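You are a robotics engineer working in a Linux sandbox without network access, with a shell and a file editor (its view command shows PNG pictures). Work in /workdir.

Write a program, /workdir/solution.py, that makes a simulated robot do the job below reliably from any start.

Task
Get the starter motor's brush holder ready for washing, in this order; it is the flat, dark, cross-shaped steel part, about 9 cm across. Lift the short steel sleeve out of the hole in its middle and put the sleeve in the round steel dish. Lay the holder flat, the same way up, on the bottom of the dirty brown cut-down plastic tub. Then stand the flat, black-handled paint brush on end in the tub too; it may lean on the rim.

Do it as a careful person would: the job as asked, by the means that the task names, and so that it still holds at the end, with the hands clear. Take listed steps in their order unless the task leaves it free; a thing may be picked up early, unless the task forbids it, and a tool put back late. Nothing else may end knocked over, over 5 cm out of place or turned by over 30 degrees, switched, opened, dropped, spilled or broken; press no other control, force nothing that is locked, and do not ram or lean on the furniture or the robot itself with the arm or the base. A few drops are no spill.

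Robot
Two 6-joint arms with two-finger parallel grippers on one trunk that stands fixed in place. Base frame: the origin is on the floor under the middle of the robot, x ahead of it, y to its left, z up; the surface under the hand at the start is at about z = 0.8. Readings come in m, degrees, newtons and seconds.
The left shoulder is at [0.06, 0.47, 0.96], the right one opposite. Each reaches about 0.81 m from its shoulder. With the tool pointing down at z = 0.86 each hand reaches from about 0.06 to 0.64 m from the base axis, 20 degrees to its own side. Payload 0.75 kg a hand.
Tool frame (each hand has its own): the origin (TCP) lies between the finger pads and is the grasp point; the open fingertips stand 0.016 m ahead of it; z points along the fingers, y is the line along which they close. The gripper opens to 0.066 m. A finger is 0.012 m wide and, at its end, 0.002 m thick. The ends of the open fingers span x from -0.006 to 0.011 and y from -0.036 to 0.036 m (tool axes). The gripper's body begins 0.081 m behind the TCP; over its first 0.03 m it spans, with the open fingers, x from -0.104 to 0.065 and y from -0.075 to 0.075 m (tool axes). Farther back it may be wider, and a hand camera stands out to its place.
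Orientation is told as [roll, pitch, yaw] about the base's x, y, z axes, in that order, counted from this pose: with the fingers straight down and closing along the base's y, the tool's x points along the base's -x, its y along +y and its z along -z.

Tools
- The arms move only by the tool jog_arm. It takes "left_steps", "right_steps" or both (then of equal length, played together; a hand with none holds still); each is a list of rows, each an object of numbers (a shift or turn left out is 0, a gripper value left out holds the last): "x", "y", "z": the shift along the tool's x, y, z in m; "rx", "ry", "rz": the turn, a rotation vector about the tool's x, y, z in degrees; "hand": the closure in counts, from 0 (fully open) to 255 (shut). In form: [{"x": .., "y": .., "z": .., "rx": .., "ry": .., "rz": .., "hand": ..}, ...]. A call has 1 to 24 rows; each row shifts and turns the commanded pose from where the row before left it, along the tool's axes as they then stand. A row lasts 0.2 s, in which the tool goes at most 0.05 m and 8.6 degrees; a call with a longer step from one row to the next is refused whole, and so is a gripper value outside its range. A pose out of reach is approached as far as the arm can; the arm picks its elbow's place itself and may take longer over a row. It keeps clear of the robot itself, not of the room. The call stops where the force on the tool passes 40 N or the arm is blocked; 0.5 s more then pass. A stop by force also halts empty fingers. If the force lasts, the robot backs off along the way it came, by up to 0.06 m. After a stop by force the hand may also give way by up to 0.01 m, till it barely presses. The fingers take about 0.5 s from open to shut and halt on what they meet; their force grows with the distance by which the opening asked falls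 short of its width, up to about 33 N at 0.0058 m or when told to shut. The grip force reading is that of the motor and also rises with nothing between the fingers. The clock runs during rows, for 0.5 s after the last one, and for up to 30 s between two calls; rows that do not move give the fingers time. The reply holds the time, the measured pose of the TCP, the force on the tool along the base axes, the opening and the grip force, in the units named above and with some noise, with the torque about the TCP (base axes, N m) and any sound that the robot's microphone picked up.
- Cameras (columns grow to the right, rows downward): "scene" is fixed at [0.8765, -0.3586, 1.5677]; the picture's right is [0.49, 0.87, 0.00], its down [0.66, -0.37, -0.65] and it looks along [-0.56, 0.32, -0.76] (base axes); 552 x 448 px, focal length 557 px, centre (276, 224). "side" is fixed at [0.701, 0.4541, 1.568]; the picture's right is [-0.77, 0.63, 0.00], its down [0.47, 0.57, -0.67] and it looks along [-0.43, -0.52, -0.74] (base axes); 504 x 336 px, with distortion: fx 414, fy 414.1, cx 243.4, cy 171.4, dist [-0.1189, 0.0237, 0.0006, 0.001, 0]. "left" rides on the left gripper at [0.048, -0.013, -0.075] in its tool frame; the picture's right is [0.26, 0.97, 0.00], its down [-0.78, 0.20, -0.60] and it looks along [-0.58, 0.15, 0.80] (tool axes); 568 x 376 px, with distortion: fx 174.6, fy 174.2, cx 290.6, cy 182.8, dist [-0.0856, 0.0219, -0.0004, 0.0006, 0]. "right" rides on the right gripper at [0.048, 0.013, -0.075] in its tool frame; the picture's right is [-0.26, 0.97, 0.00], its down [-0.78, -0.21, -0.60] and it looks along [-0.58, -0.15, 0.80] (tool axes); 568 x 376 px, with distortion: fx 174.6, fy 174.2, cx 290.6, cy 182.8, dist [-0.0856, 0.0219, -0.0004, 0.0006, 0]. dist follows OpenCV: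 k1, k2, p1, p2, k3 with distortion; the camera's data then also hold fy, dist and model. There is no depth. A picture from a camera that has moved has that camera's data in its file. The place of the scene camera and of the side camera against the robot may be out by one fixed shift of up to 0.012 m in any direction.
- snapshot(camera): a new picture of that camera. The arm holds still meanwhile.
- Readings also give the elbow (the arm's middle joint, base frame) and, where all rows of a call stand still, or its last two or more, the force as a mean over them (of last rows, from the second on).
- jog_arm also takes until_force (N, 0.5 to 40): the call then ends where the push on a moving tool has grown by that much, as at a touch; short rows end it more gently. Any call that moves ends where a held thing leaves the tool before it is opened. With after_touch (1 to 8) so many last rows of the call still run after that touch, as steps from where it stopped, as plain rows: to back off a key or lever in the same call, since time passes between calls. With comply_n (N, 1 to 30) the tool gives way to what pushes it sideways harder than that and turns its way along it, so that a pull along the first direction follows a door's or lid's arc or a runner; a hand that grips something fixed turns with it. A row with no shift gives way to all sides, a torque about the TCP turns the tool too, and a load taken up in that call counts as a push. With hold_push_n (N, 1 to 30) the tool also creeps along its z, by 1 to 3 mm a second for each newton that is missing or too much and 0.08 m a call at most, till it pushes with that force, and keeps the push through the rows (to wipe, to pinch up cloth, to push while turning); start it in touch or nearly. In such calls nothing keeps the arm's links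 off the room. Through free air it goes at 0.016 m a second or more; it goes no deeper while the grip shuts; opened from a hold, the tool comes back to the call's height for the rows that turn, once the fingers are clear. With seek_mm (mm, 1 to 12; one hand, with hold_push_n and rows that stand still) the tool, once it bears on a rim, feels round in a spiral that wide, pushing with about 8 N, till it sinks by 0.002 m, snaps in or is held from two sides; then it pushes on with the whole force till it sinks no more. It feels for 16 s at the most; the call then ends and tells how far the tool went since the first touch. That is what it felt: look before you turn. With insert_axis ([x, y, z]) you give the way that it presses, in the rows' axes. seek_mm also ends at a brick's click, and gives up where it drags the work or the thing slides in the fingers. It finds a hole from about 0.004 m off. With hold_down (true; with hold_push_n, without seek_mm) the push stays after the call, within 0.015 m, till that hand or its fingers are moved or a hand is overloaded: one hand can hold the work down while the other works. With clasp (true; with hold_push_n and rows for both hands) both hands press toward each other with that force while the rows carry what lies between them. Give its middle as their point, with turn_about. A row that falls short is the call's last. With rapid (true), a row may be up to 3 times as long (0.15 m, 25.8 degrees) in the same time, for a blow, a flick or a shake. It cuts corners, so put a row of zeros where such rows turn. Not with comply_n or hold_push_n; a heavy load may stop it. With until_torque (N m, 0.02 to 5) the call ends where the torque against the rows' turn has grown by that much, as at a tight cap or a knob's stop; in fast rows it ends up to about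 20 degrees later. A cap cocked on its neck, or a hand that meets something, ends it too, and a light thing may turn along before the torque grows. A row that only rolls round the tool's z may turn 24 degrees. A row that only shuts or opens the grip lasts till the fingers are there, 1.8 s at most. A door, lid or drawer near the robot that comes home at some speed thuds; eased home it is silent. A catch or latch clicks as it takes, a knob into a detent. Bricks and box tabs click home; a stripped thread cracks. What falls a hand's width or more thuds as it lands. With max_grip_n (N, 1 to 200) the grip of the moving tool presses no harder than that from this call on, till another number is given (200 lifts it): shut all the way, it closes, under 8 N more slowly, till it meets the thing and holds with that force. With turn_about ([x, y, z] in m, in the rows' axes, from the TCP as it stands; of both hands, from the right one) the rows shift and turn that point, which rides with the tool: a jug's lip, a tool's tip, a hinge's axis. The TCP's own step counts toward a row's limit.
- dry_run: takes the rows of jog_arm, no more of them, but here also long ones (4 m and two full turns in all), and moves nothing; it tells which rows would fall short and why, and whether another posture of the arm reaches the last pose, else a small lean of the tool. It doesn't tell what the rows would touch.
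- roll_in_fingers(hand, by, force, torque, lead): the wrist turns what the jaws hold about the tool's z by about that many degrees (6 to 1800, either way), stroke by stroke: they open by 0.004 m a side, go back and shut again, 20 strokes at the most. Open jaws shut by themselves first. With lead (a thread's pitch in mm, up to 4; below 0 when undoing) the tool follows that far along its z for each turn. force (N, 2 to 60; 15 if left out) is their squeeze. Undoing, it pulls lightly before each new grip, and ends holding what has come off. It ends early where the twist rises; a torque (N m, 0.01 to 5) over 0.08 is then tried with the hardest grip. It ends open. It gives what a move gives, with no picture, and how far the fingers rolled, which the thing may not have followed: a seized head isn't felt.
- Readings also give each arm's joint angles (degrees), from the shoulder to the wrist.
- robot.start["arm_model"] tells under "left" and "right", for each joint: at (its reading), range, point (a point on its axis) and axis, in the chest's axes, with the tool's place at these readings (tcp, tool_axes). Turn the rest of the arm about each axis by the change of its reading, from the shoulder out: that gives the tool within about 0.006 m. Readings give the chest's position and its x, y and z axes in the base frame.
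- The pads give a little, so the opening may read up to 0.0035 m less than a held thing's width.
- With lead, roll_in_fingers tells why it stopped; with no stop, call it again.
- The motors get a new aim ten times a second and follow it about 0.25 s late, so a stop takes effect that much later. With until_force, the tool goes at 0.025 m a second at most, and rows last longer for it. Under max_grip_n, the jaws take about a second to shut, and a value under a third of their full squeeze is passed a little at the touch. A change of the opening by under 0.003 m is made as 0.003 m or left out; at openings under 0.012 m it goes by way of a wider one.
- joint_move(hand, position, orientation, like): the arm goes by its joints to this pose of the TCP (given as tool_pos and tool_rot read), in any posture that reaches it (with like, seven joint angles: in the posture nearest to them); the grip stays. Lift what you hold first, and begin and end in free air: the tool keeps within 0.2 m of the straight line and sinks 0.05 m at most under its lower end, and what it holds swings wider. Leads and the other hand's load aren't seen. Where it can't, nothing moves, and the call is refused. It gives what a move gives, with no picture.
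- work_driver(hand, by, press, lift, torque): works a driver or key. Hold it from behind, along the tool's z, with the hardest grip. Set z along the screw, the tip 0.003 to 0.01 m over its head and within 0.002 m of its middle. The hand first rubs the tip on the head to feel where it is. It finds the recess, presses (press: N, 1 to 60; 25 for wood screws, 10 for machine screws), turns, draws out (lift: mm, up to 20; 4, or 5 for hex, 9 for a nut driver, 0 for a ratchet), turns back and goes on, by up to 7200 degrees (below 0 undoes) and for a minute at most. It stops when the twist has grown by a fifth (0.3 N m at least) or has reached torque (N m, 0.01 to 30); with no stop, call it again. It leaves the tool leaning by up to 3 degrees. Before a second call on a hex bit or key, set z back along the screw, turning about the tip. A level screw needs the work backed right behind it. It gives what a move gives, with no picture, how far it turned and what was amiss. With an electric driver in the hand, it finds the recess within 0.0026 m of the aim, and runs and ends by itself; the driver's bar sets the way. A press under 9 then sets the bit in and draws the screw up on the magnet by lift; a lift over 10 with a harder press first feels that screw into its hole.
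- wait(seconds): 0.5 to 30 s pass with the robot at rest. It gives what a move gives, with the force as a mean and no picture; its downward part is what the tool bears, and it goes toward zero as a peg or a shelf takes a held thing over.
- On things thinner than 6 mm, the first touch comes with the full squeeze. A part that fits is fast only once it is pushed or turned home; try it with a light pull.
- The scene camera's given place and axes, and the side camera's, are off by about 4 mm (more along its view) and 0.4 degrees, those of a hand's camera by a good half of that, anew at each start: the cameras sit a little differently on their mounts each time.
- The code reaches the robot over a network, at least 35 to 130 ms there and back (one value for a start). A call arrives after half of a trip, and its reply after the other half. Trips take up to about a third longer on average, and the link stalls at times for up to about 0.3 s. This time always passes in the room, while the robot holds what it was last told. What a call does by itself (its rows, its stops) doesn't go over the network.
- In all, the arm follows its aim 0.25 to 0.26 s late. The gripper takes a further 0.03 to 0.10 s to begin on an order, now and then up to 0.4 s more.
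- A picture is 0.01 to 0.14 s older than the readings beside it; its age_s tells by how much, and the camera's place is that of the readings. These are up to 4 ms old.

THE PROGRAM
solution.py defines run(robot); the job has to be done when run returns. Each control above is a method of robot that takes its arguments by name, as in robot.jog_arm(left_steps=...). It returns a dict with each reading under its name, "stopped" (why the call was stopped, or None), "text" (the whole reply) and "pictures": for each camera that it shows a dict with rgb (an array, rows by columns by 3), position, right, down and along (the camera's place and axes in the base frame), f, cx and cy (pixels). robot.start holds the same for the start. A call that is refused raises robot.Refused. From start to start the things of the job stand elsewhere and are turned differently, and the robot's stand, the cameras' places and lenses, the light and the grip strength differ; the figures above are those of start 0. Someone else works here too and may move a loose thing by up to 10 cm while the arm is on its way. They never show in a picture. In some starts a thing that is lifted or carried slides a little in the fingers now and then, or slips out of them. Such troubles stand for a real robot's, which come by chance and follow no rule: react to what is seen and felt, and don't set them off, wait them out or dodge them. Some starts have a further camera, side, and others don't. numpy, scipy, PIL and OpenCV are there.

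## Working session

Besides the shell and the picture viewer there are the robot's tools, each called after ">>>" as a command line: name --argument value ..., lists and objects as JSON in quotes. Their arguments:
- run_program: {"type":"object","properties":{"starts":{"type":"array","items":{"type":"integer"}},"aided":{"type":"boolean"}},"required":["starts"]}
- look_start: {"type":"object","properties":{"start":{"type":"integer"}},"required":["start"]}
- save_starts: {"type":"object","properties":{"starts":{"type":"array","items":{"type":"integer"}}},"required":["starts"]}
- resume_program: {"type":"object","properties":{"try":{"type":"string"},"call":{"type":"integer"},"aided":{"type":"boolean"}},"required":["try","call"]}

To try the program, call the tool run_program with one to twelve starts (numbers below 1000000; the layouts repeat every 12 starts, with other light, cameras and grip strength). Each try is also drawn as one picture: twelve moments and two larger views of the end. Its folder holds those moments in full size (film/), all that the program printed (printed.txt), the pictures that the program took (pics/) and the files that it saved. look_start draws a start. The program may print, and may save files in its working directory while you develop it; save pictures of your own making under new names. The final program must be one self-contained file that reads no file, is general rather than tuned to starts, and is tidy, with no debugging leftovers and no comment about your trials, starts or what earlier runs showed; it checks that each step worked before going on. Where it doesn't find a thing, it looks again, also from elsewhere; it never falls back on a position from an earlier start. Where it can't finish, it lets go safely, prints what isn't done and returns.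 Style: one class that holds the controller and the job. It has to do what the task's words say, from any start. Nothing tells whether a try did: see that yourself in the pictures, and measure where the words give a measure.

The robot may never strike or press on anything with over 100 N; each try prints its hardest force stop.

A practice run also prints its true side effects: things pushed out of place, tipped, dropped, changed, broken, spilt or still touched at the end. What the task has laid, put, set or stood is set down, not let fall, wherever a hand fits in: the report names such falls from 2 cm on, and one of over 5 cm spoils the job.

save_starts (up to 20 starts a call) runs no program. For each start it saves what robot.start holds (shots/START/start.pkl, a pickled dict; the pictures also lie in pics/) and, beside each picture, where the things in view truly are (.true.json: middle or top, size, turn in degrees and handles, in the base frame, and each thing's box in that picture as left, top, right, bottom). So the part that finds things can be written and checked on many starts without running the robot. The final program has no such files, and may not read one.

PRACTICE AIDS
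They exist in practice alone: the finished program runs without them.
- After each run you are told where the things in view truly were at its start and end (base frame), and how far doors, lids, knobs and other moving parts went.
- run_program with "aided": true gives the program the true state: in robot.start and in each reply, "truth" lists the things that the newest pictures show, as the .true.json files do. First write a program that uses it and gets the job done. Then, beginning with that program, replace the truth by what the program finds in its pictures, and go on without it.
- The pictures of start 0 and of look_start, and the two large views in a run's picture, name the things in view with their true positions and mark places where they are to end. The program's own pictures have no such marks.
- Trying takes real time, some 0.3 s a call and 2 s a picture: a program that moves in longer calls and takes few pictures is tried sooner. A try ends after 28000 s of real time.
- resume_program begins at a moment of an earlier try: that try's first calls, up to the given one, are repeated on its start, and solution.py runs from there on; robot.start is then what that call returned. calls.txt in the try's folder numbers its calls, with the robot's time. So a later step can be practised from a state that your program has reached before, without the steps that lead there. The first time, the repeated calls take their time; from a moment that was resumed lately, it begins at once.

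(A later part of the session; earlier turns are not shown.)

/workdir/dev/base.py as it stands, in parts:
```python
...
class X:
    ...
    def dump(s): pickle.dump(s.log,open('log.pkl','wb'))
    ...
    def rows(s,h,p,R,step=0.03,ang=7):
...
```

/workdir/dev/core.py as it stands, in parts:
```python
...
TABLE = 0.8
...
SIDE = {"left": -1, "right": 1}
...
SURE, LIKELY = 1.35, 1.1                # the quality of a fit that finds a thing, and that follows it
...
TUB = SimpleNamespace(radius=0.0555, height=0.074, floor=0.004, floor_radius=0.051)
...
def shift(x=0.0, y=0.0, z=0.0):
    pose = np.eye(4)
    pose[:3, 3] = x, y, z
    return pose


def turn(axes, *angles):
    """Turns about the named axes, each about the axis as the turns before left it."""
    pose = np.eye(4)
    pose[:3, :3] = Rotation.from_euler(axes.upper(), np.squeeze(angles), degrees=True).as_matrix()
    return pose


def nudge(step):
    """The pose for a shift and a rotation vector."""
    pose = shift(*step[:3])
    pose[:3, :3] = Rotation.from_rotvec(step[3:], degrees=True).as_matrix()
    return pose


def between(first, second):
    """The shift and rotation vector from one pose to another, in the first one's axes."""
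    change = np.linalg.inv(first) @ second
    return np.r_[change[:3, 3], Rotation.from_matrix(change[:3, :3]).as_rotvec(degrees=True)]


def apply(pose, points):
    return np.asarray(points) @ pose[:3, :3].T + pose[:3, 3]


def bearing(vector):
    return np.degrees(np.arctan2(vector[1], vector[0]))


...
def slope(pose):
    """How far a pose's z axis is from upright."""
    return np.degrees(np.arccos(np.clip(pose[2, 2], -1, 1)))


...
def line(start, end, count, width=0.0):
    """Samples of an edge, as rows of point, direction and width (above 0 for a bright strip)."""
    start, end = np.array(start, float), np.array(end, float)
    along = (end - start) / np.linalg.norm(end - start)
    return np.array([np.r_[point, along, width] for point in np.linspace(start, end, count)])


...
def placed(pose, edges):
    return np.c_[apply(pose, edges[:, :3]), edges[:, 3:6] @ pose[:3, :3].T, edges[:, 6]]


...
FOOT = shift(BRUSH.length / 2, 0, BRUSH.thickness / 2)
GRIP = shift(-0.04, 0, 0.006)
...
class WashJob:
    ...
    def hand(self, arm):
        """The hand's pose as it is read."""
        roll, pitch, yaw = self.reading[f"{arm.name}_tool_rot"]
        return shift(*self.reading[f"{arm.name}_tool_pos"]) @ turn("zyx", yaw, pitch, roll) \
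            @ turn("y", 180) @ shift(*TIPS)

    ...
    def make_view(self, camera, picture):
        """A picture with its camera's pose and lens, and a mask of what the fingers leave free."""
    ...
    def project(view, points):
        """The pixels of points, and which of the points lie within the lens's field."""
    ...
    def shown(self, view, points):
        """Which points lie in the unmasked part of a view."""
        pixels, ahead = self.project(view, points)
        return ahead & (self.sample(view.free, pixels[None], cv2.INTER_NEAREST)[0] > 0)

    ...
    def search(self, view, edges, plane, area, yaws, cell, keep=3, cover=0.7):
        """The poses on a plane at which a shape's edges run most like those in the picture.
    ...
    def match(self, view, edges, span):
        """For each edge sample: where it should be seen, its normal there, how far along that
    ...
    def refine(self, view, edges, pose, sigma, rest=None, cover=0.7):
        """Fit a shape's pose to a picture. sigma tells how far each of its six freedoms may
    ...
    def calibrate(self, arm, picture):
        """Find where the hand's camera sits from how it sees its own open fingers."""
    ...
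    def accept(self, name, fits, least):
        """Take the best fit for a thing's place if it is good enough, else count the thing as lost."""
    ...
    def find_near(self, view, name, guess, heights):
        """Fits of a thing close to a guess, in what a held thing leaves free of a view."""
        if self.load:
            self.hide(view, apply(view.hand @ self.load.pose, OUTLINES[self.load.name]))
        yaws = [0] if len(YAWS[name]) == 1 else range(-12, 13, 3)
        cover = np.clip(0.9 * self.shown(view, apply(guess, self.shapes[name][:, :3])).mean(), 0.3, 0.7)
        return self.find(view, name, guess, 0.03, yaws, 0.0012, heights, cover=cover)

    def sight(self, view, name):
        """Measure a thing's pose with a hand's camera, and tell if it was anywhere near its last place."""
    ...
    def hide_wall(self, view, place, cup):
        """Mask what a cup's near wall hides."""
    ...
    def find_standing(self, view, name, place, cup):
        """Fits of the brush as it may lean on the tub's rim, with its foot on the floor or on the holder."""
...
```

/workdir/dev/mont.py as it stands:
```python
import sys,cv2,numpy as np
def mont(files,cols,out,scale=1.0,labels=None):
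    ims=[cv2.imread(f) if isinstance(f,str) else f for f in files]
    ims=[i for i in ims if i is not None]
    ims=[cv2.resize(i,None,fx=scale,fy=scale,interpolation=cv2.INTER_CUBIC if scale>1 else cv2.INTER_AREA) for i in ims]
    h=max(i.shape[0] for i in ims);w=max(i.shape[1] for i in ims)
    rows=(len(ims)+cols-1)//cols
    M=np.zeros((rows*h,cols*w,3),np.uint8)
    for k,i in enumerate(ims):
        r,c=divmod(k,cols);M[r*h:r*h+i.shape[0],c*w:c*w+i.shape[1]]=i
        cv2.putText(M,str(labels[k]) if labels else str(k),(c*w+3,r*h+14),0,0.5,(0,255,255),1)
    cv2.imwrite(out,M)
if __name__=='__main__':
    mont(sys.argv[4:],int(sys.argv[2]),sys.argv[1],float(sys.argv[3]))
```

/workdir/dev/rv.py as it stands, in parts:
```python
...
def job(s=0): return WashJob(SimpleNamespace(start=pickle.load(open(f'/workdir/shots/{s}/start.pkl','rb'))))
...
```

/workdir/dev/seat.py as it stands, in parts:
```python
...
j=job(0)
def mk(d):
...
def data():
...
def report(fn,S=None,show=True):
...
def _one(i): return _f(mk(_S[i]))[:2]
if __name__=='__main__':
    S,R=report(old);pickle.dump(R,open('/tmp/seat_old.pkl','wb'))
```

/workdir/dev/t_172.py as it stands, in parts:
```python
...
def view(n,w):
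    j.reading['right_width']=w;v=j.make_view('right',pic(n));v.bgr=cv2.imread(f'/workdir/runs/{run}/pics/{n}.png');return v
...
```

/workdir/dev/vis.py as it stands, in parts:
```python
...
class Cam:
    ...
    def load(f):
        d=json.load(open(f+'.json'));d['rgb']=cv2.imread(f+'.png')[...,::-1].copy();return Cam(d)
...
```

View /tmp/m.png

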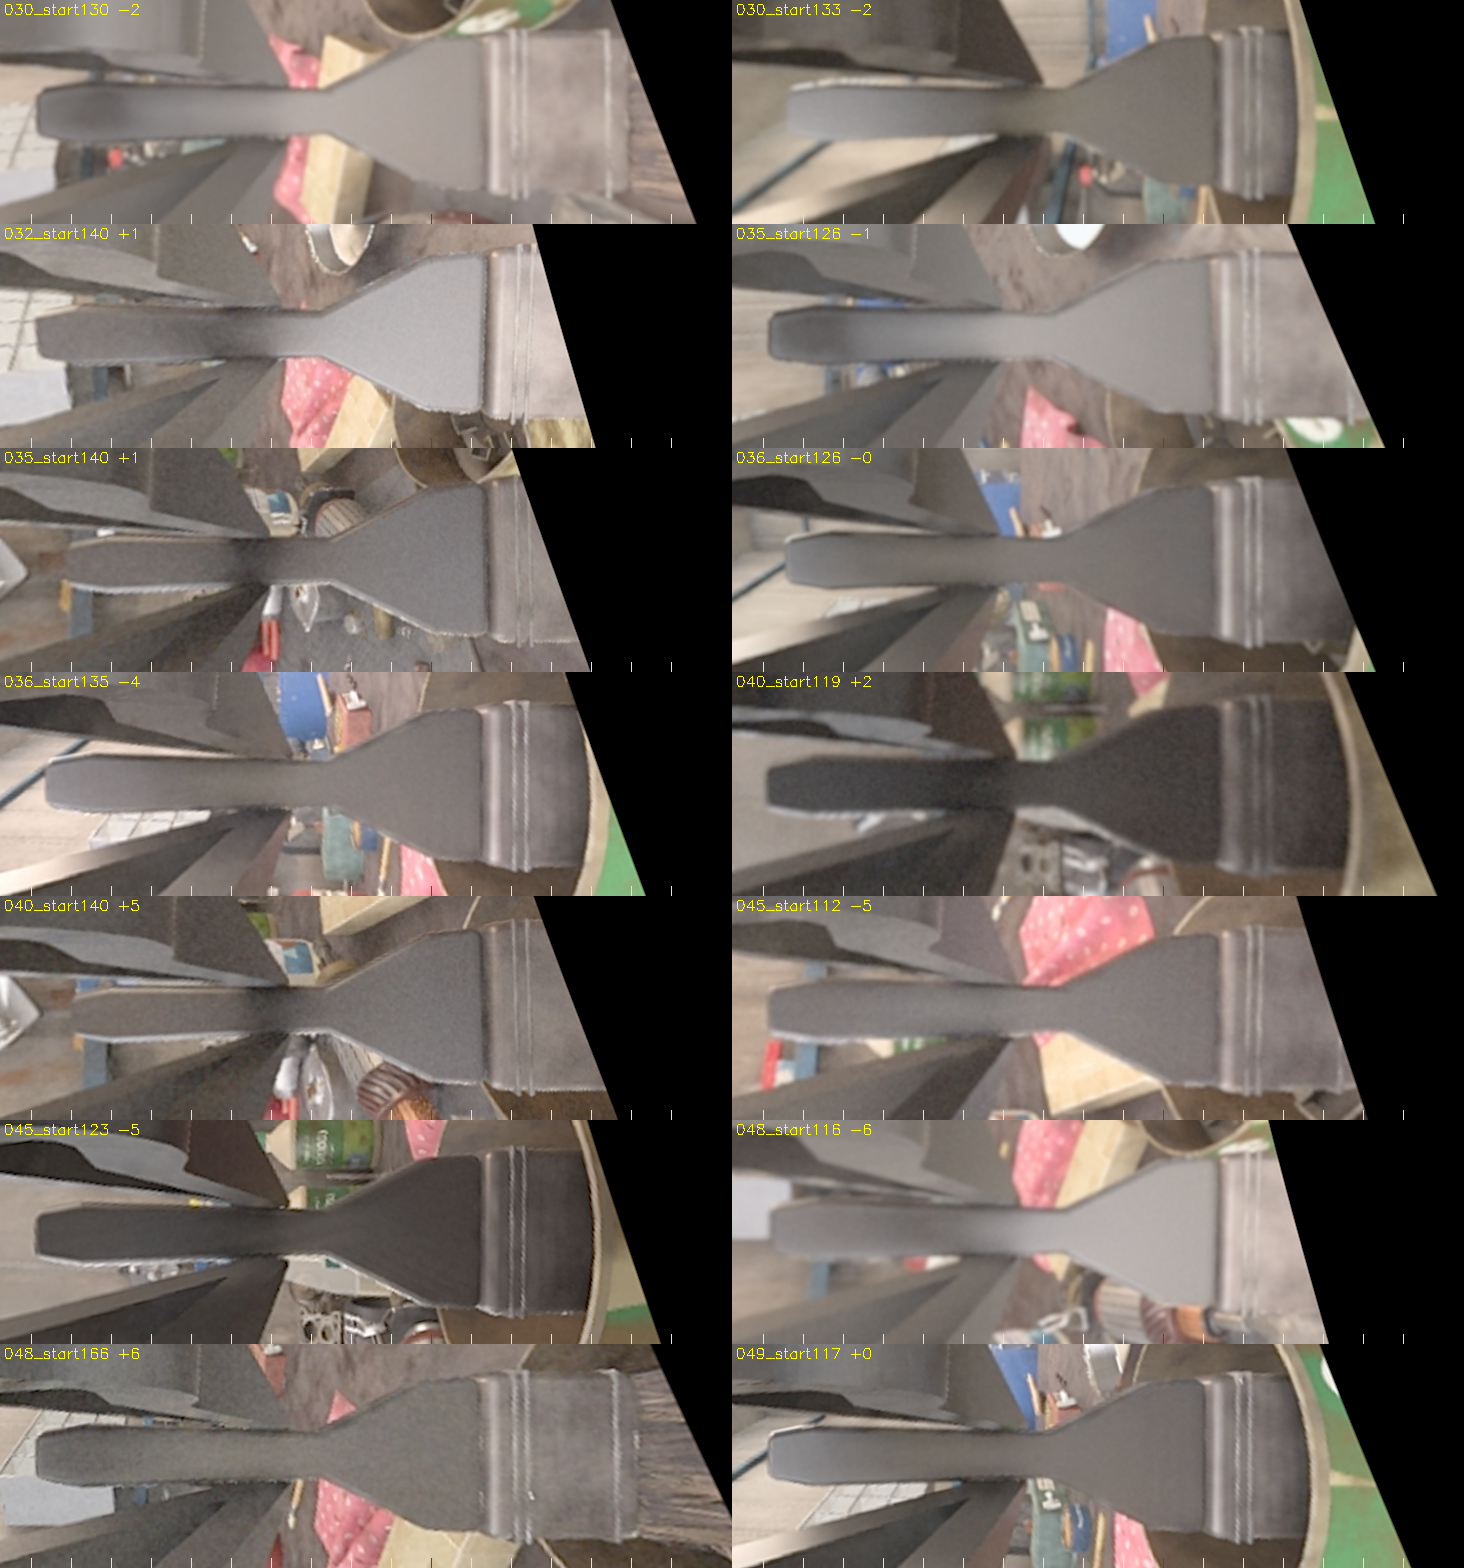

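```bash
cd /workdir && cat > dev/t_seat2.py <<'EOF'
from seat import *
import seat
P=dict(end=-.0985,bead=.0158,c1=.0208,c2=.0238,c3=.0455,w0=.0058,w1=.007,w2=.0073,w3=.0058,w4=.0069,w5=.0185,w6=.0197,w7=.02,w8=.021,w9=.021)
def model(P,z=.011,zf=.013):
    o=[((-0.098,P['w0']),(-0.089,P['w1']),3),((-0.084,P['w2']),(-0.028,P['w3']),14),((-0.024,P['w4']),(0,P['w5']),8),((0.005,P['w6']),(0.012,P['w7']),3),((0.026,P['w8']),(0.043,P['w9']),7)]
    G=[];e=[]
    for k,(a,b,n) in enumerate(o):
        for s in(-1,1): e.append(line((a[0],s*a[1],z),(b[0],s*b[1],z),n));G+=[(f'w{2*k}',f'w{2*k+1}',t,s) for t in np.linspace(0,1,n)]
    e.append(line((P['end'],-.003,z),(P['end'],.003,z),6));G+=[('end','end',0,0)]*6
    for k,w in(('bead',.002),('c1',.0007),('c2',.0007),('c3',.0007)):
        e.append(line((P[k],-.016,zf),(P[k],.016,zf),8,w));G+=[(k,k,0,0)]*8
    return placed(np.linalg.inv(GRIP),np.vstack(e)),G
def make(P,sigma=[0.004,0.002,0.002,2,5,3],rest=False):
    M,G=model(P)
    def fn(view):
        fits=[];taken = view.hand @ np.linalg.inv(view.first) @ GRIP
        for droop in range(-6, 55, 6):
            for score, start in j.search(view, M, taken @ turn("y", droop), (-0.01, 0.01, -0.003, 0.003),(-3, 0, 3), 0.001, keep=1, cover=0.6):
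                pose, share = j.refine(view, M, start, sigma, cover=0.6)
                fits.append((score + share, pose))
        q,g=max(fits,key=lambda f:f[0],default=(0,taken))
        return q,between(taken,g),g
    return fn
def stats(S,R):
    runs={}
    for s,(q,b) in zip(S,R): runs.setdefault(s['run'],[]).append(b)
    runs={k:np.array(v) for k,v in runs.items() if k not in('047_start166','050_start110','050_start112')}
    A=np.vstack([v[:2] for v in runs.values()]);d=np.array([v[1,4]-v[0,4] for v in runs.values()]);l=np.concatenate([np.diff(v[2:,4]) for v in runs.values()])
    print('air median',np.median(A,0)*[1e3,1e3,1e3,1,1,1],'std',A.std(0)*[1e3,1e3,1e3,1,1,1],'pair rms %.1f'%(d.std()/2**.5),'late rms %.1f'%(l.std()/2**.5),'q %.2f min %.2f'%(np.mean([r[0] for r in R]),min(r[0] for r in R)))
def adapt(P,S,R):
    M,G=model(P);rows=[];rhs=[];K=list(P)
    for s,(q,b) in zip(S,R):
        v=mk(s);g=v.hand@np.linalg.inv(v.first)@GRIP@nudge(b);ok=j.shown(v,apply(g,M[:,:3]));e=placed(g,M[ok])
        px,n,off,st=j.match(v,e,2.5)
        for i,k in enumerate(np.flatnonzero(ok)):
            a,c,t,sg=G[k];d=np.array([0,sg,0.]) if sg else np.array([1.,0,0])
            sl=((j.project(v,e[i:i+1,:3]+1e-4*(g[:3,:3]@d))[0][0]-px[i])@n[i])/1e-4
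            r=np.zeros(len(K));r[K.index(a)]+=1-t;r[K.index(c)]+=t;rows.append(r*sl);rhs.append(off[i])
    A,y=np.array(rows),np.array(rhs);x=np.zeros(len(K))
    for _ in range(6):
        w=1/(1+((y-A@x)/.7)**2);x=np.linalg.solve(A.T*w@A+np.eye(len(K)),A.T*w@y)
    return {k:P[k]+d for k,d in zip(K,x)}
if __name__=='__main__':
    S=data();stats(S,pickle.load(open('/tmp/seat_old.pkl','rb')))
    for it in range(4):
        S,R=report(make(P),S,show=it==3);stats(S,R);P=adapt(P,S,R);print({k:round(1e3*float(v),1) for k,v in P.items()})
    pickle.dump((P,R),open('/tmp/seat_new.pkl','wb'))
EOF
cd dev && time python t_seat2.py
```

```text
air median [-0.5 -0.2 -1.5 -0.1 -1.2 -0.1] std [3.1 0.5 1.7 1.5 4.  0.7] pair rms 2.2 late rms 2.1 q 1.17 min 0.92

air median [-1.1 -0.2 -1.8  0.4 -0.8 -0. ] std [3.  0.4 1.7 1.  3.4 0.7] pair rms 1.6 late rms 2.3 q 1.17 min 0.84
{'end': -98.5, 'bead': 15.8, 'c1': 20.8, 'c2': 23.8, 'c3': 45.5, 'w0': 5.4, 'w1': 7.1, 'w2': 7.5, 'w3': 5.8, 'w4': 6.9, 'w5': 18.7, 'w6': 19.3, 'w7': 19.7, 'w8': 21.2, 'w9': 20.9}

air median [-1.5 -0.1 -1.8  0.3 -0.3 -0. ] std [3.  0.4 1.5 0.9 3.3 0.7] pair rms 1.2 late rms 2.9 q 1.17 min 0.83
{'end': -98.4, 'bead': 15.8, 'c1': 20.8, 'c2': 23.8, 'c3': 45.5, 'w0': 5.3, 'w1': 7.2, 'w2': 7.6, 'w3': 5.8, 'w4': 6.9, 'w5': 18.8, 'w6': 19.2, 'w7': 19.6, 'w8': 21.2, 'w9': 20.9}

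air median [-1.3 -0.1 -1.8  0.4 -0.3 -0.1] std [3.  0.4 1.5 0.9 3.1 0.6] pair rms 1.5 late rms 2.8 q 1.18 min 0.82
{'end': -98.4, 'bead': 15.8, 'c1': 20.8, 'c2': 23.8, 'c3': 45.5, 'w0': 5.2, 'w1': 7.2, 'w2': 7.6, 'w3': 5.8, 'w4': 6.9, 'w5': 18.8, 'w6': 19.2, 'w7': 19.5, 'w8': 21.2, 'w9': 20.9}

030_start130 t35: -0q11 +0q11 -2q12 -3q12 -2q13 
030_start131 t35: -3q12 -4q13 -5q11 -3q11 
030_start132 t35: -1q12 -1q13 -8q11 -9q10 
030_start133 t26: +0q12 -2q11 +6q9 +10q9 -10q9 
030_start134 t35: -1q15 -2q13 -1q12 -1q12 
030_start135 t35: -3q13 -2q13 -4q14 -4q12 
030_start136 t35: -2q10 -3q13 -1q11 -0q11 
030_start137 t35: +2q13 +1q12 +4q11 -3q11 
032_start140 t17: +2q11 +2q12 -2q11 -2q12 
032_start144 t35: +2q12 +2q13 -0q12 -1q12 
035_start119 t35: -1q11 +1q11 -5q12 -6q10 
035_start121 t26: +2q13 -2q12 -3q12 -3q12 -3q12 
035_start126 t35: -0q12 -1q13 -4q13 -5q13 -4q13 
035_start130 t35: +4q11 +4q11 +4q13 +3q13 +3q12 +3q13 +2q13 
035_start135 t35: -3q13 -2q14 -3q14 -4q13 -3q12 
035_start140 t17: +3q9 +2q12 -13q10 -3q13 -3q12 -1q10 
036_start119 t35: +0q11 -1q13 -0q12 +1q12 +4q11 
036_start121 t26: -1q14 -3q13 -4q14 -4q13 
036_start126 t35: +2q12 -0q13 -2q13 -2q13 
036_start128 t26: +0q10 +1q13 -3q11 +2q10 
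036_start130 t35: +0q11 +1q11 +0q13 -2q12 -1q10 -8q10 -7q10 -8q10 
036_start135 t35: -3q12 -2q14 -3q13 -3q13 
036_start140 t17: -3q10 -2q11 -2q13 -3q13 -2q13 
036_start144 t35: +6q11 +3q12 -2q11 +2q10 
040_start117 t35: -4q12 -0q13 -0q10 -2q10 
040_start119 t35: +3q12 +1q13 -5q11 +2q11 
040_start124 t35: +9q10 +6q13 -1q11 +1q12 
040_start128 t26: +7q9 +7q11 +3q10 +1q10 
040_start130 t35: +3q11 +3q13 +2q12 +1q12 +1q11 +0q12 +1q12 
040_start140 t17: -0q11 +5q11 -3q11 -2q11 
041_start131 t35: -4q12 -5q13 -7q13 -5q12 -5q12 
045_start109 t26: +5q12 -6q9 -3q10 +2q8 
045_start110 t35: +1q13 -0q13 -0q12 +2q11 
045_start112 t35: -2q11 -3q13 -7q12 -7q12 
045_start116 t17: -3q12 -5q12 -3q12 -2q12 
045_start118 t35: -1q12 -1q13 -4q13 -3q12 -5q10 -5q10 -2q11 
045_start123 t35: -3q12 -3q13 -2q11 -3q11 
047_start166 t17: +1q11 +9q12 +26q10 +21q12 +28q11 +32q13 +44q12 +48q11 +45q10 +54q10 +44q11 -3q12 -3q13 -4q12 -4q11 -3q11 
048_start116 t26: -2q8 +0q12 -1q10 -3q11 -4q11 
048_start130 t35: -1q11 -1q13 -3q13 -3q12 -0q10 -2q11 -2q11 
048_start140 t35: -2q12 -2q14 -2q11 +4q9 
048_start166 t35: +5q11 +5q12 +6q12 +6q13 +6q13 +6q13 +6q13 
049_start110 t35: -1q13 -2q12 -5q12 -6q13 -6q12 +0q11 +4q12 
049_start117 t35: +1q13 +1q14 -0q14 -0q14 +5q10 
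049_start118 t35: -1q11 -1q13 -1q14 -1q13 -2q12 
049_start130 t35: +0q11 +1q13 -0q13 -0q14 -0q12 -1q11 +2q10 
049_start140 t35: -2q12 -2q14 -2q13 -2q13 +2q11 +4q9 
049_start166 t35: +6q11 +6q11 +7q13 +6q12 +6q13 +5q13 +4q13 
050_start110 t35: +28q11 +33q12 +23q11 +23q10 +27q10 +28q10 +24q11 
050_start112 t35: +52q10 -0q15 -1q15 -1q13 -1q13 -1q12 
052_start172 t35: -2q12 -3q12 -3q12 -4q12 -4q12 -2q10 
051_start172 t35: -2q11 -2q13 -3q13 -6q12 -6q12 -6q12 -5q13 -4q12 -2q12 
051_start179 t35: -5q11 -5q13 -5q11 -5q13 -1q12 -9q12 -2q10 -6q11 
051_start180 t35: -1q11 -3q13 -1q13 -1q13 -3q13 -1q13 -2q13 -3q12 -8q12 -8q12 -7q12 
air median [-1.2 -0.1 -1.8  0.4 -0.8 -0. ] std [2.9 0.4 1.5 0.9 3.1 0.6] pair rms 1.5 late rms 2.3 q 1.18 min 0.81
{'end': -98.4, 'bead': 15.7, 'c1': 20.8, 'c2': 23.8, 'c3': 45.5, 'w0': 5.1, 'w1': 7.2, 'w2': 7.6, 'w3': 5.8, 'w4': 7.0, 'w5': 18.8, 'w6': 19.2, 'w7': 19.5, 'w8': 21.3, 'w9': 20.9}
real	4m5.724s
user	7m43.651s
sys	0m0.630s
```

```bash
cd /workdir && cat > dev/t_floor.py <<'EOF'
from seat import *
from multiprocessing import Pool
S=data();P,R=pickle.load(open('/tmp/seat_new.pkl','rb'))
for s in S:
    if s['run']=='051_start172': s['places']={'tub':shift(.5496,.0247,.8066)}
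    if s['run']=='051_start179': s['places']={'tub':shift(.55,.02,.805)}
    if s['run']=='051_start180': s['places']={'tub':shift(.55,-.03,.805)}
def one(i):
    s=S[i];v=mk(s);b=v.hand@s['load'][2];guess=s['places']['tub']
    h0=between(guess,b@FOOT)[2]-TUB.floor
    if h0>.026 and not s['run'].startswith('051') or h0>.03: return None
    j.load=SimpleNamespace(name='brush',pose=s['load'][2])
    F=j.find_near(v,'tub',guess@shift(z=h0),np.arange(-.021,.0091,.003))
    if not F: return None
    f=F[0];m=v.hand@np.linalg.inv(v.first)@GRIP@nudge(R[i][1])@np.linalg.inv(GRIP)
    T=s['truth'];t=(T['brush']['foot_top_z'][0]-.804)*1e3 if 'brush' in T else np.nan
    H=[(between(g.pose,b@FOOT)[2]-TUB.floor)*1e3 for g in F]
    riv=max([g.quality for g,h in zip(F,H) if abs(h-H[0])>6],default=0)
    return h0*1e3,H[0],(between(f.pose,m@FOOT)[2]-TUB.floor)*1e3,t,f.quality,riv
with Pool(2) as p: O=p.map(one,range(len(S)))
last=None
for s,o in zip(S,O):
    if not o: continue
    if s['run']!=last: print(f"\n{s['run']}:",end=' ');last=s['run']
    print("[%.0f %.0f %.0f T%.0f q%.1f/%.1f]"%o,end=' ')
pickle.dump(O,open('/tmp/floor.pkl','wb'))
EOF
cd dev && time python t_floor.py
```

```text
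030_start130: [10 2 2 T1 q1.8/1.4] [4 2 2 T0 q1.9/1.5] [4 3 2 T0 q1.9/1.7] 
030_start131: [2 -2 1 T0 q1.7/1.3] [0 -1 1 T-1 q1.7/1.4] 
030_start132: [2 -1 -2 T0 q1.8/1.2] [-0 0 -1 T0 q1.8/1.4] 
030_start133: [1 -4 6 T-1 q1.7/1.4] [-3 -3 11 T-1 q1.5/1.2] [-2 -3 -5 T0 q1.6/1.4] 
030_start134: [3 3 4 T4 q1.5/1.3] [2 4 5 T3 q1.6/1.2] 
030_start135: [2 -0 -0 T-1 q1.8/1.3] [2 1 0 T-1 q1.8/1.4] 
030_start136: [26 27 26 T26 q1.4/1.0] [5 4 0 T0 q1.7/1.4] [4 4 0 T0 q1.7/1.3] 
030_start137: [-8 -2 3 T0 q1.5/1.3] [-3 -1 1 T0 q1.6/1.2] 
032_start140: [7 4 2 T-1 q1.6/1.0] [4 12 10 T-1 q1.5/1.5] 
032_start144: [8 5 0 T0 q1.7/1.3] [4 4 -0 T0 q1.8/1.4] 
035_start119: [6 2 -0 T-1 q1.6/1.2] [4 3 -1 T-1 q1.6/1.3] 
035_start121: [1 -2 0 T-1 q1.6/1.3] [0 -0 1 T-1 q1.8/1.4] [0 0 1 T-1 q1.7/1.4] 
035_start126: [13 7 -0 T0 q1.7/1.4] [10 9 0 T-1 q1.8/1.4] [10 9 -0 T-1 q1.7/1.4] 
035_start130: [9 6 5 T3 q1.8/1.0] [6 5 4 T2 q1.9/1.5] [6 5 4 T2 q1.9/1.5] [5 5 4 T1 q1.9/1.5] 
035_start135: [1 -1 -0 T-1 q1.7/1.3] [1 -0 0 T-1 q1.8/1.4] [0 -0 0 T-1 q1.7/1.4] 
035_start140: [7 9 1 T-1 q1.3/1.3] [-8 -6 1 T0 q1.8/1.2] 
036_start119: [13 10 13 T12 q1.6/1.4] [11 9 13 T12 q1.6/1.3] [10 9 15 T12 q1.5/1.2] 
036_start121: [-4 -2 0 T0 q1.6/1.2] [-0 -0 1 T-1 q1.6/1.3] 
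036_start126: [13 6 1 T1 q1.8/1.4] [7 6 1 T1 q1.7/1.4] 
036_start128: [4 3 1 T0 q1.7/1.3] [4 4 4 T0 q1.7/1.4] 
036_start130: [4 3 2 T1 q1.9/1.1] [6 4 4 T1 q1.9/1.8] [6 5 -1 T1 q1.8/1.6] [6 5 -1 T1 q1.7/1.6] [6 5 -1 T1 q1.7/1.6] 
036_start135: [4 0 -0 T-1 q1.7/1.4] [2 1 0 T-1 q1.8/1.4] 
036_start140: [24 18 18 T17 q1.5/1.2] [12 19 16 T10 q1.1/1.0] [12 13 9 T9 q1.1/0.8] [12 14 11 T9 q1.2/0.9] 
036_start144: [1 -1 1 T0 q1.8/1.4] [-0 -0 3 T0 q1.8/1.4] 
040_start117: [-1 0 1 T0 q1.7/1.4] [1 0 0 T0 q1.7/1.3] 
040_start119: [5 1 3 T1 q1.6/1.3] [2 1 2 T1 q1.6/1.2] 
040_start124: [6 6 7 T6 q1.7/1.4] [6 6 7 T6 q1.6/1.3] 
040_start128: [3 2 4 T0 q1.7/1.4] [2 2 3 T-1 q1.7/1.3] 
040_start130: [4 2 2 T1 q1.9/1.2] [5 3 3 T1 q1.9/1.4] [4 4 3 T1 q1.9/1.8] [5 4 3 T1 q1.9/1.8] [5 4 3 T1 q1.9/1.7] 
040_start140: [-1 2 -1 T-1 q1.5/1.3] [2 3 2 T-1 q1.7/1.4] 
041_start131: [5 1 2 T2 q1.7/1.4] [4 2 2 T1 q1.6/1.2] [2 2 2 T1 q1.6/1.2] 
045_start109: [0 -1 1 T-1 q1.6/1.5] [0 -0 5 T-1 q1.6/1.5] 
045_start110: [4 1 1 T0 q1.6/1.4] [3 2 3 T1 q1.6/1.5] 
045_start112: [24 29 28 T27 q1.4/1.2] [4 4 0 T0 q1.8/1.4] [6 6 1 T0 q1.7/1.4] 
045_start116: [24 20 25 T19 q1.5/1.1] [3 6 1 T-1 q1.6/1.2] [8 8 3 T0 q1.4/1.0] 
045_start118: [6 1 2 T1 q1.9/1.5] [4 2 3 T0 q1.8/1.5] [3 3 1 T0 q1.8/1.5] [2 2 1 T0 q1.8/1.5] [2 1 3 T-1 q1.8/1.4] 
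045_start123: [5 2 2 T1 q1.7/1.2] [3 2 2 T1 q1.7/1.2] 
047_start166: [-2 -4 47 T36 q1.3/0.9] [-2 -5 63 T43 q1.5/0.9] [-10 -11 43 T29 q1.6/1.1] [-6 -12 55 T19 q1.8/1.7] [-3 -3 26 T13 q1.8/1.8] [-5 -8 -0 T-1 q1.7/1.2] [-6 -7 -0 T-1 q1.8/1.4] [-7 -7 -0 T-1 q1.8/1.4] 
048_start116: [4 4 2 T0 q1.7/1.6] [5 5 1 T-1 q1.7/1.4] [5 5 2 T-1 q1.6/1.5] 
048_start130: [10 8 3 T2 q1.9/1.0] [8 7 2 T1 q1.9/1.6] [8 8 4 T0 q1.8/1.7] [8 8 3 T0 q1.9/1.6] [8 7 3 T0 q1.8/1.7] 
048_start140: [-2 -3 0 T0 q1.8/1.4] [-2 -3 2 T0 q1.8/1.4] 
048_start166: [-2 -3 4 T2 q1.9/1.2] [-0 -1 5 T3 q1.9/1.6] [-0 -1 5 T3 q1.9/1.5] [1 -0 6 T4 q1.9/1.4] [1 -0 5 T4 q1.9/1.4] 
049_start110: [0 1 2 T2 q1.8/1.3] [0 -1 -2 T-1 q1.8/1.3] [1 0 -2 T0 q1.7/1.4] [3 2 -0 T0 q1.7/1.5] [3 3 1 T0 q1.7/1.2] 
049_start117: [-4 -5 0 T0 q1.8/1.3] [-3 -5 -0 T0 q1.8/1.4] [-4 -4 1 T0 q1.8/1.3] 
049_start118: [2 0 3 T3 q1.9/1.4] [0 -2 0 T0 q1.9/1.4] [-1 -2 1 T-1 q1.9/1.4] 
049_start130: [5 5 4 T4 q1.9/1.5] [4 3 2 T1 q1.9/1.5] [4 3 2 T1 q1.8/1.5] [4 3 3 T1 q1.9/1.5] [4 3 3 T1 q1.8/1.6] 
049_start140: [-4 -5 -0 T-1 q1.9/1.4] [-3 -4 0 T0 q1.9/1.3] [-3 -3 0 T0 q1.8/1.4] [-3 -3 3 T0 q1.8/1.4] 
049_start166: [5 6 3 T3 q1.9/1.4] [2 3 1 T0 q1.9/1.3] [5 3 0 T0 q1.9/1.3] [5 4 0 T-1 q1.9/1.4] 
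050_start110: [1 1 13 T6 q1.9/1.2] [-1 -1 2 T2 q1.9/1.3] [-2 -2 3 T0 q1.8/1.2] [0 0 0 T-1 q1.8/1.2] 
050_start112: [-1 1 2 T2 q1.9/1.5] [-3 -2 -1 T0 q1.9/1.4] [-1 -1 -0 T0 q1.8/1.4] 
052_start172: [1 0 2 T2 q1.9/1.2] [1 1 2 T2 q1.8/1.3] [1 1 2 T1 q1.8/1.4] [2 2 3 T1 q1.8/1.4] 
051_start172: [23 23 28 Tnan q1.6/1.1] [9 9 13 Tnan q1.7/1.3] [10 10 12 Tnan q1.6/1.1] [12 12 12 Tnan q1.5/1.0] [14 13 13 Tnan q1.3/1.0] [15 15 14 Tnan q1.4/1.1] [16 17 17 Tnan q1.1/1.0] 
051_start179: [25 19 24 Tnan q1.0/0.9] [16 24 29 Tnan q1.6/1.0] [-10 -4 1 Tnan q1.8/1.4] [-6 -2 0 Tnan q1.7/1.2] [-2 -0 2 Tnan q1.5/1.3] [1 2 1 Tnan q1.4/1.2] 
051_start180: [22 26 32 Tnan q1.4/1.0] [15 20 27 Tnan q1.7/1.0] [17 22 28 Tnan q1.6/1.1] [-9 -4 2 Tnan q1.7/1.5] [-7 -2 -1 Tnan q1.7/1.5] [-5 0 0 Tnan q1.6/1.3] [-4 2 0 Tnan q1.6/1.4] 
real	0m20.907s
user	0m38.123s
sys	0m0.168s
```

```bash
cd /workdir && cat > dev/t_seat3.py <<'EOF'
from seat import *
from multiprocessing import Pool
S=[s for s in data() if 'brush' in s['truth'] and 'tub' in s['truth']]
def tubfit(i):
    s=S[i];v=mk(s);j.load=SimpleNamespace(name='brush',pose=s['load'][2])
    F=j.find_near(v,'tub',s['places']['tub'],np.arange(-.024,.025,.004));return F[0] if F else None
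if os.path.exists('/tmp/tubfits.pkl'): TF=pickle.load(open('/tmp/tubfits.pkl','rb'))
else:
    with Pool(2) as p: TF=p.map(tubfit,range(len(S)))
    pickle.dump(TF,open('/tmp/tubfits.pkl','wb'))
def model(strips,steps=(),ne=6,z=.011):
    o=[((-0.098,.0052),(-0.089,.0072),3),((-0.084,.0076),(-0.028,.0058),14),((-0.024,.0069),(0,.0188),8),((0.005,.0192),(0.012,.0195),3),((0.026,.0212),(0.043,.0209),7)]
    e=[line((a[0],s*a[1],z),(b[0],s*b[1],z),n) for a,b,n in o for s in(-1,1)]
    e.append(line((-.0984,-.003,z),(-.0984,.003,z),ne))
    e+=[line((x,-.016,.013),(x,.016,.013),n,w) for x,w,n in strips]
    return placed(np.linalg.inv(GRIP),np.vstack(e))
def make(M,sigma=[0.004,0.002,0.002,2,5,3],rest=False,droops=range(-6,55,6),pen=0):
    def fn(view):
        fits=[];taken = view.hand @ np.linalg.inv(view.first) @ GRIP
        for droop in droops:
            base=taken @ turn("y", droop)
            for score, start in j.search(view, M, base, (-0.01, 0.01, -0.003, 0.003),(-3, 0, 3), 0.001, keep=1, cover=0.6):
                pose, share = j.refine(view, M, start, sigma, cover=0.6,rest=base@shift(z=-.0018) if rest else None)
                fits.append((score + share-pen*abs(droop), pose))
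        q,g=max(fits,key=lambda f:f[0],default=(0,taken))
        return q,between(taken,g),g
    return fn
def errors(R):
    out=[]
    for s,f,r in zip(S,TF,R):
        if not f or f.quality<1.3 or s['truth']['tub']['tilt']>2: out.append([np.nan]*4);continue
        b=s['hand']@(s['load'][2] if r is None else np.linalg.inv(s['first'])@GRIP@nudge(r[1])@np.linalg.inv(GRIP));M=np.linalg.inv(f.pose)@b
        T=s['truth'];t=T['brush'];c=np.array(t['centre'])-[*T['tub']['centre'][:2],TABLE]
        l=np.radians(t['tilt']-90);n=M[:2,2]/np.hypot(*M[:2,2]);foot=c+.0985*np.r_[-np.sin(l)*n,-np.cos(l)];e=(M@FOOT)[:3,3]-foot
        out.append([slope(M)-t['tilt'],1e3*e[:2]@n,1e3*e[2],1e3*np.cross(n,e[:2])])
    return np.array(out)
def ev(name,fn):
    R=report(fn,S,show=False)[1] if fn else [None]*len(S);e=errors(R);big=np.array([s['run'] in('047_start166','050_start110','050_start112') for s in S])
    k=np.array([sum(o['run']==s['run'] for o in S[:i]) for i,s in enumerate(S)])
    def st(m): x=e[m&~np.isnan(e[:,0])];return f"n{len(x)} med {np.median(x[:,:3],0)} rms {np.sqrt((x[:,:3]**2).mean(0))} max {np.abs(x[:,:3]).max(0)}"
    print(name,'\n  air ',st(~big&(k<2)),'\n  late',st(~big&(k>=2)),'\n  big ',st(big),flush=True);return R,e
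B,C1,C2,C3=(.0157,.002,8),(.0208,.0007,8),(.0238,.0007,8),(.0455,.0007,8)
if __name__=='__main__':
    ev('believed',None);ev('old',old)
    ev('all',make(model([B,C1,C2,C3])));ev('bead',make(model([B])));ev('bead c3',make(model([B,C3])))
    ev('bead c12',make(model([B,C1,C2])))
    ev('all rest',make(model([B,C1,C2,C3]),sigma=[.006,.001,.001,1,5,1],rest=True))
    ev('bead rest',make(model([B]),sigma=[.006,.001,.001,1,5,1],rest=True))
EOF
cd dev && time python -W ignore t_seat3.py | grep -v '^$'
```

```text
believed 
  air  n95 med [ 0.1 -3.  -2. ] rms [3.1 7.6 5.6] max [ 8.6 22.3 15.6] 
  late n141 med [ 1.7 -7.7 -0.3] rms [3.4 9.8 3.5] max [13.6 27.8 13.5] 
  big  n24 med [ 0.2 -1.5 -5.1] rms [22.2 50.9 19.1] max [ 42.5 120.8  55.2]
old 
  air  n95 med [-1.3 -0.3 -1.8] rms [3.  5.8 4.5] max [ 7.2 14.8 12.5] 
  late n141 med [-1.5 -1.4 -0.9] rms [2.5 5.7 2.1] max [ 6.3 22.8  9.9] 
  big  n24 med [ 1.4 -3.3  0.1] rms [ 9.9 17.6  3.3] max [40.2 63.8  8. ]
all 
  air  n95 med [-1.  -1.7 -1.1] rms [2.8 5.9 4.6] max [ 8.6 21.3 16. ] 
  late n141 med [-0.6 -3.9 -0.3] rms [3.3 8.8 1.9] max [15.  35.7 10.3] 
  big  n24 med [-0.1 -3.2 -0.4] rms [10.6 19.1  7.6] max [38.6 62.3 31.4]
bead 
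  air  n95 med [-0.9 -1.2 -1.5] rms [3.2 7.2 4.9] max [ 9.6 26.  12.6] 
  late n141 med [-0.4 -4.3 -0.2] rms [1.8 6.7 1.4] max [ 9.  20.8 10.2] 
  big  n24 med [ 0.3 -4.6 -0.6] rms [10.2 19.3  4.1] max [38.7 63.2  9.8]
bead c3 
  air  n95 med [-1.2 -1.1 -1.2] rms [2.9 5.8 4.5] max [ 9.6 19.9 12.6] 
  late n141 med [-0.6 -3.9 -0.2] rms [2.1 6.8 1.4] max [ 8.8 21.8 10.2] 
  big  n24 med [-0.1 -2.6 -0.5] rms [10.4 19.7  4.3] max [38.2 61.8 10.1]
bead c12 
  air  n95 med [-0.4 -2.2 -1.5] rms [2.9 6.6 4.7] max [ 7.9 22.3 16. ] 
  late n141 med [-0.4 -4.3 -0.3] rms [2.  6.9 1.6] max [14.3 35.3 10.3] 
  big  n24 med [ 0.8 -5.2 -0.5] rms [10.4 19.   5.4] max [38.7 62.4 17.1]
all rest 
  air  n95 med [-1.  -1.5 -1.1] rms [2.7 6.8 4.7] max [ 9.1 32.  14.8] 
  late n141 med [-0.7 -3.8 -0.3] rms [2.6 7.9 1.8] max [12.5 29.1 10.4] 
  big  n24 med [ 1.4 -5.7  0.1] rms [11.1 22.   5.8] max [38.8 62.6 13.6]
bead rest 
  air  n95 med [-1.1 -1.4 -1.4] rms [2.8 5.9 4.7] max [ 9.2 15.5 15.1] 
  late n141 med [-0.5 -4.2 -0.2] rms [1.6 6.5 1.3] max [ 6.2 19.9 10.3] 
  big  n24 med [ 1.  -4.8 -0.4] rms [10.2 19.   3.7] max [39.  63.7  9.8]
real	5m38.561s
user	10m49.404s
sys	0m8.148s
```

```bash
cd /workdir && cat > dev/t_172b.py <<'EOF'
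import sys,json;sys.path.insert(0,'/workdir/dev')
from rv import *
from PIL import Image
run='051_start172'
j=job(172)
def pic(n):
    d=json.load(open(f'/workdir/runs/{run}/pics/{n}.json'));d['rgb']=np.array(Image.open(f'/workdir/runs/{run}/pics/{n}.png').convert('RGB'));return d
for a in SIDE: j.calibrate(j.arms[a],pic('000_'+a))
j.reading=dict(j.reading)
def view(n,w):
    a=n.split('_')[1];j.reading[a+'_width']=w;v=j.make_view(a,pic(n));v.bgr=cv2.imread(f'/workdir/runs/{run}/pics/{n}.png');return v
def fmt(p): return f"{(p[:3,3]*1e3).round(1)} yaw {bearing(p[:2,0]):.1f} slope {slope(p):.1f}"
j.places['tub']=shift(.5496,.0247,.8066);ims=[];L=[]
for n,w in(('109_right',.04),('111_right',.066),('114_right',.066),('118_left',.066),('120_left',.04),('122_left',.04),('125_left',.04),('134_left',.04),('136_left',.066),('140_right',.066),('143_right',.066),('152_right',.066),('154_right',.066),('156_right',.066),('160_left',.066),('162_left',.04),('164_left',.04),('167_left',.04)):
    v=view(n,w)
    if n[:3] in('120','122','125','162','164','167'):
        F=j.find_near(v,'brush',j.places['brush'],(-.006,0,.006));ok=j.sight(v,'brush');print(n,'track',ok,'%.2f'%F[0].quality,fmt(j.places['brush']),'grip',between(j.places['brush']@GRIP,v.hand)[:3]*1e3)
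    else:
        ok=j.sight(v,'tub');j.hide_wall(v,j.places['tub'],TUB);F=j.find_standing(v,'brush',j.places['tub'],TUB);a=j.accept('brush',F,LIKELY)
        f=max(F,key=lambda f:f.quality,default=None);print(n,'tub',ok,fmt(j.places['tub']),'brush',a,f and '%.2f %s'%(f.quality,fmt(f.pose)))
    im=v.bgr.copy()
    for p,e,c in((j.places['tub'],j.shapes['tub'],(0,255,0)),(j.places.get('brush',shift()),j.shapes['brush'],(0,0,255))):
        u,a=j.project(v,apply(p,e[:,:3]))
        for x in u[a]: cv2.circle(im,tuple(np.round(x).astype(int)),0,c,-1)
    ims.append((255*(im/255.)**.7).astype(np.uint8)[:300,80:500]);L.append(n)
mont(ims,4,'/tmp/m.png',1.15,L)
EOF
python dev/t_172b.py
```

```text
109_right tub True [545.4  28.  810.2] yaw -0.0 slope 2.4 brush False 0.88 [494.6  -2.9 892. ] yaw 23.2 slope 62.7
111_right tub True [546.1  26.7 813.2] yaw -0.1 slope 2.6 brush False 0.95 [493.7   1.5 917.8] yaw -22.6 slope 78.1
114_right tub True [545.5  13.3 801.4] yaw -0.1 slope 1.2 brush False 1.03 [572.1 -29.3 875.5] yaw 140.6 slope 42.3
118_left tub True [539.5  24.3 796. ] yaw -0.1 slope 1.3 brush True 1.50 [491.2  -2.5 867. ] yaw 14.7 slope 53.5
120_left track True 1.46 [496.6 -10.1 865.3] yaw 17.2 slope 53.5 grip [ 26.4  10.9 128.6]
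122_left track True 1.47 [498.6 -10.5 867.5] yaw 16.9 slope 53.4 grip [20.4  4.9 53.2]
125_left track True 1.36 [499.6 -10.1 869.6] yaw 16.8 slope 53.4 grip [ 1.2  1.3 19.1]
134_left tub True [545.   28.5 794.8] yaw -0.1 slope 1.4 brush True 1.59 [512.8   0.  857.6] yaw 35.0 slope 27.9
136_left tub True [548.6  21.6 808.8] yaw -0.2 slope 2.8 brush True 1.25 [515.4  -8.5 871.8] yaw 26.7 slope 38.7
140_right tub True [550.8  21.3 809.1] yaw -0.2 slope 2.5 brush False 0.83 [586.4 -33.7 898.1] yaw 130.6 slope 56.1
143_right tub True [545.6  13.5 803.4] yaw -0.2 slope 2.7 brush True 1.49 [516.5 -12.4 870.1] yaw 41.2 slope 37.0
152_right tub True [549.2  24.  810. ] yaw -0.2 slope 1.3 brush True 1.45 [517.4  -5.9 876. ] yaw 38.1 slope 30.0
154_right tub True [545.   33.7 815.8] yaw -0.3 slope 2.9 brush False 0.86 [587.3  -1.4 910.2] yaw 174.6 slope 83.6
156_right tub True [547.5  11.4 803.1] yaw -0.3 slope 0.7 brush True 1.24 [526.5 -25.8 866.2] yaw 38.5 slope 26.7
160_left tub True [541.4  23.4 794.4] yaw -0.3 slope 1.1 brush True 1.37 [518.3 -14.  859.9] yaw 41.5 slope 32.6
162_left track True 1.66 [528.6 -17.5 857.4] yaw 46.1 slope 32.6 grip [ 36.4  12.9 123.7]
164_left track True 1.68 [528.4 -19.  859.8] yaw 45.3 slope 32.5 grip [25.   3.2 57.5]
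167_left track True 1.45 [529.7 -19.1 862. ] yaw 44.7 slope 32.6 grip [ 2.3  2.6 23.4]
```

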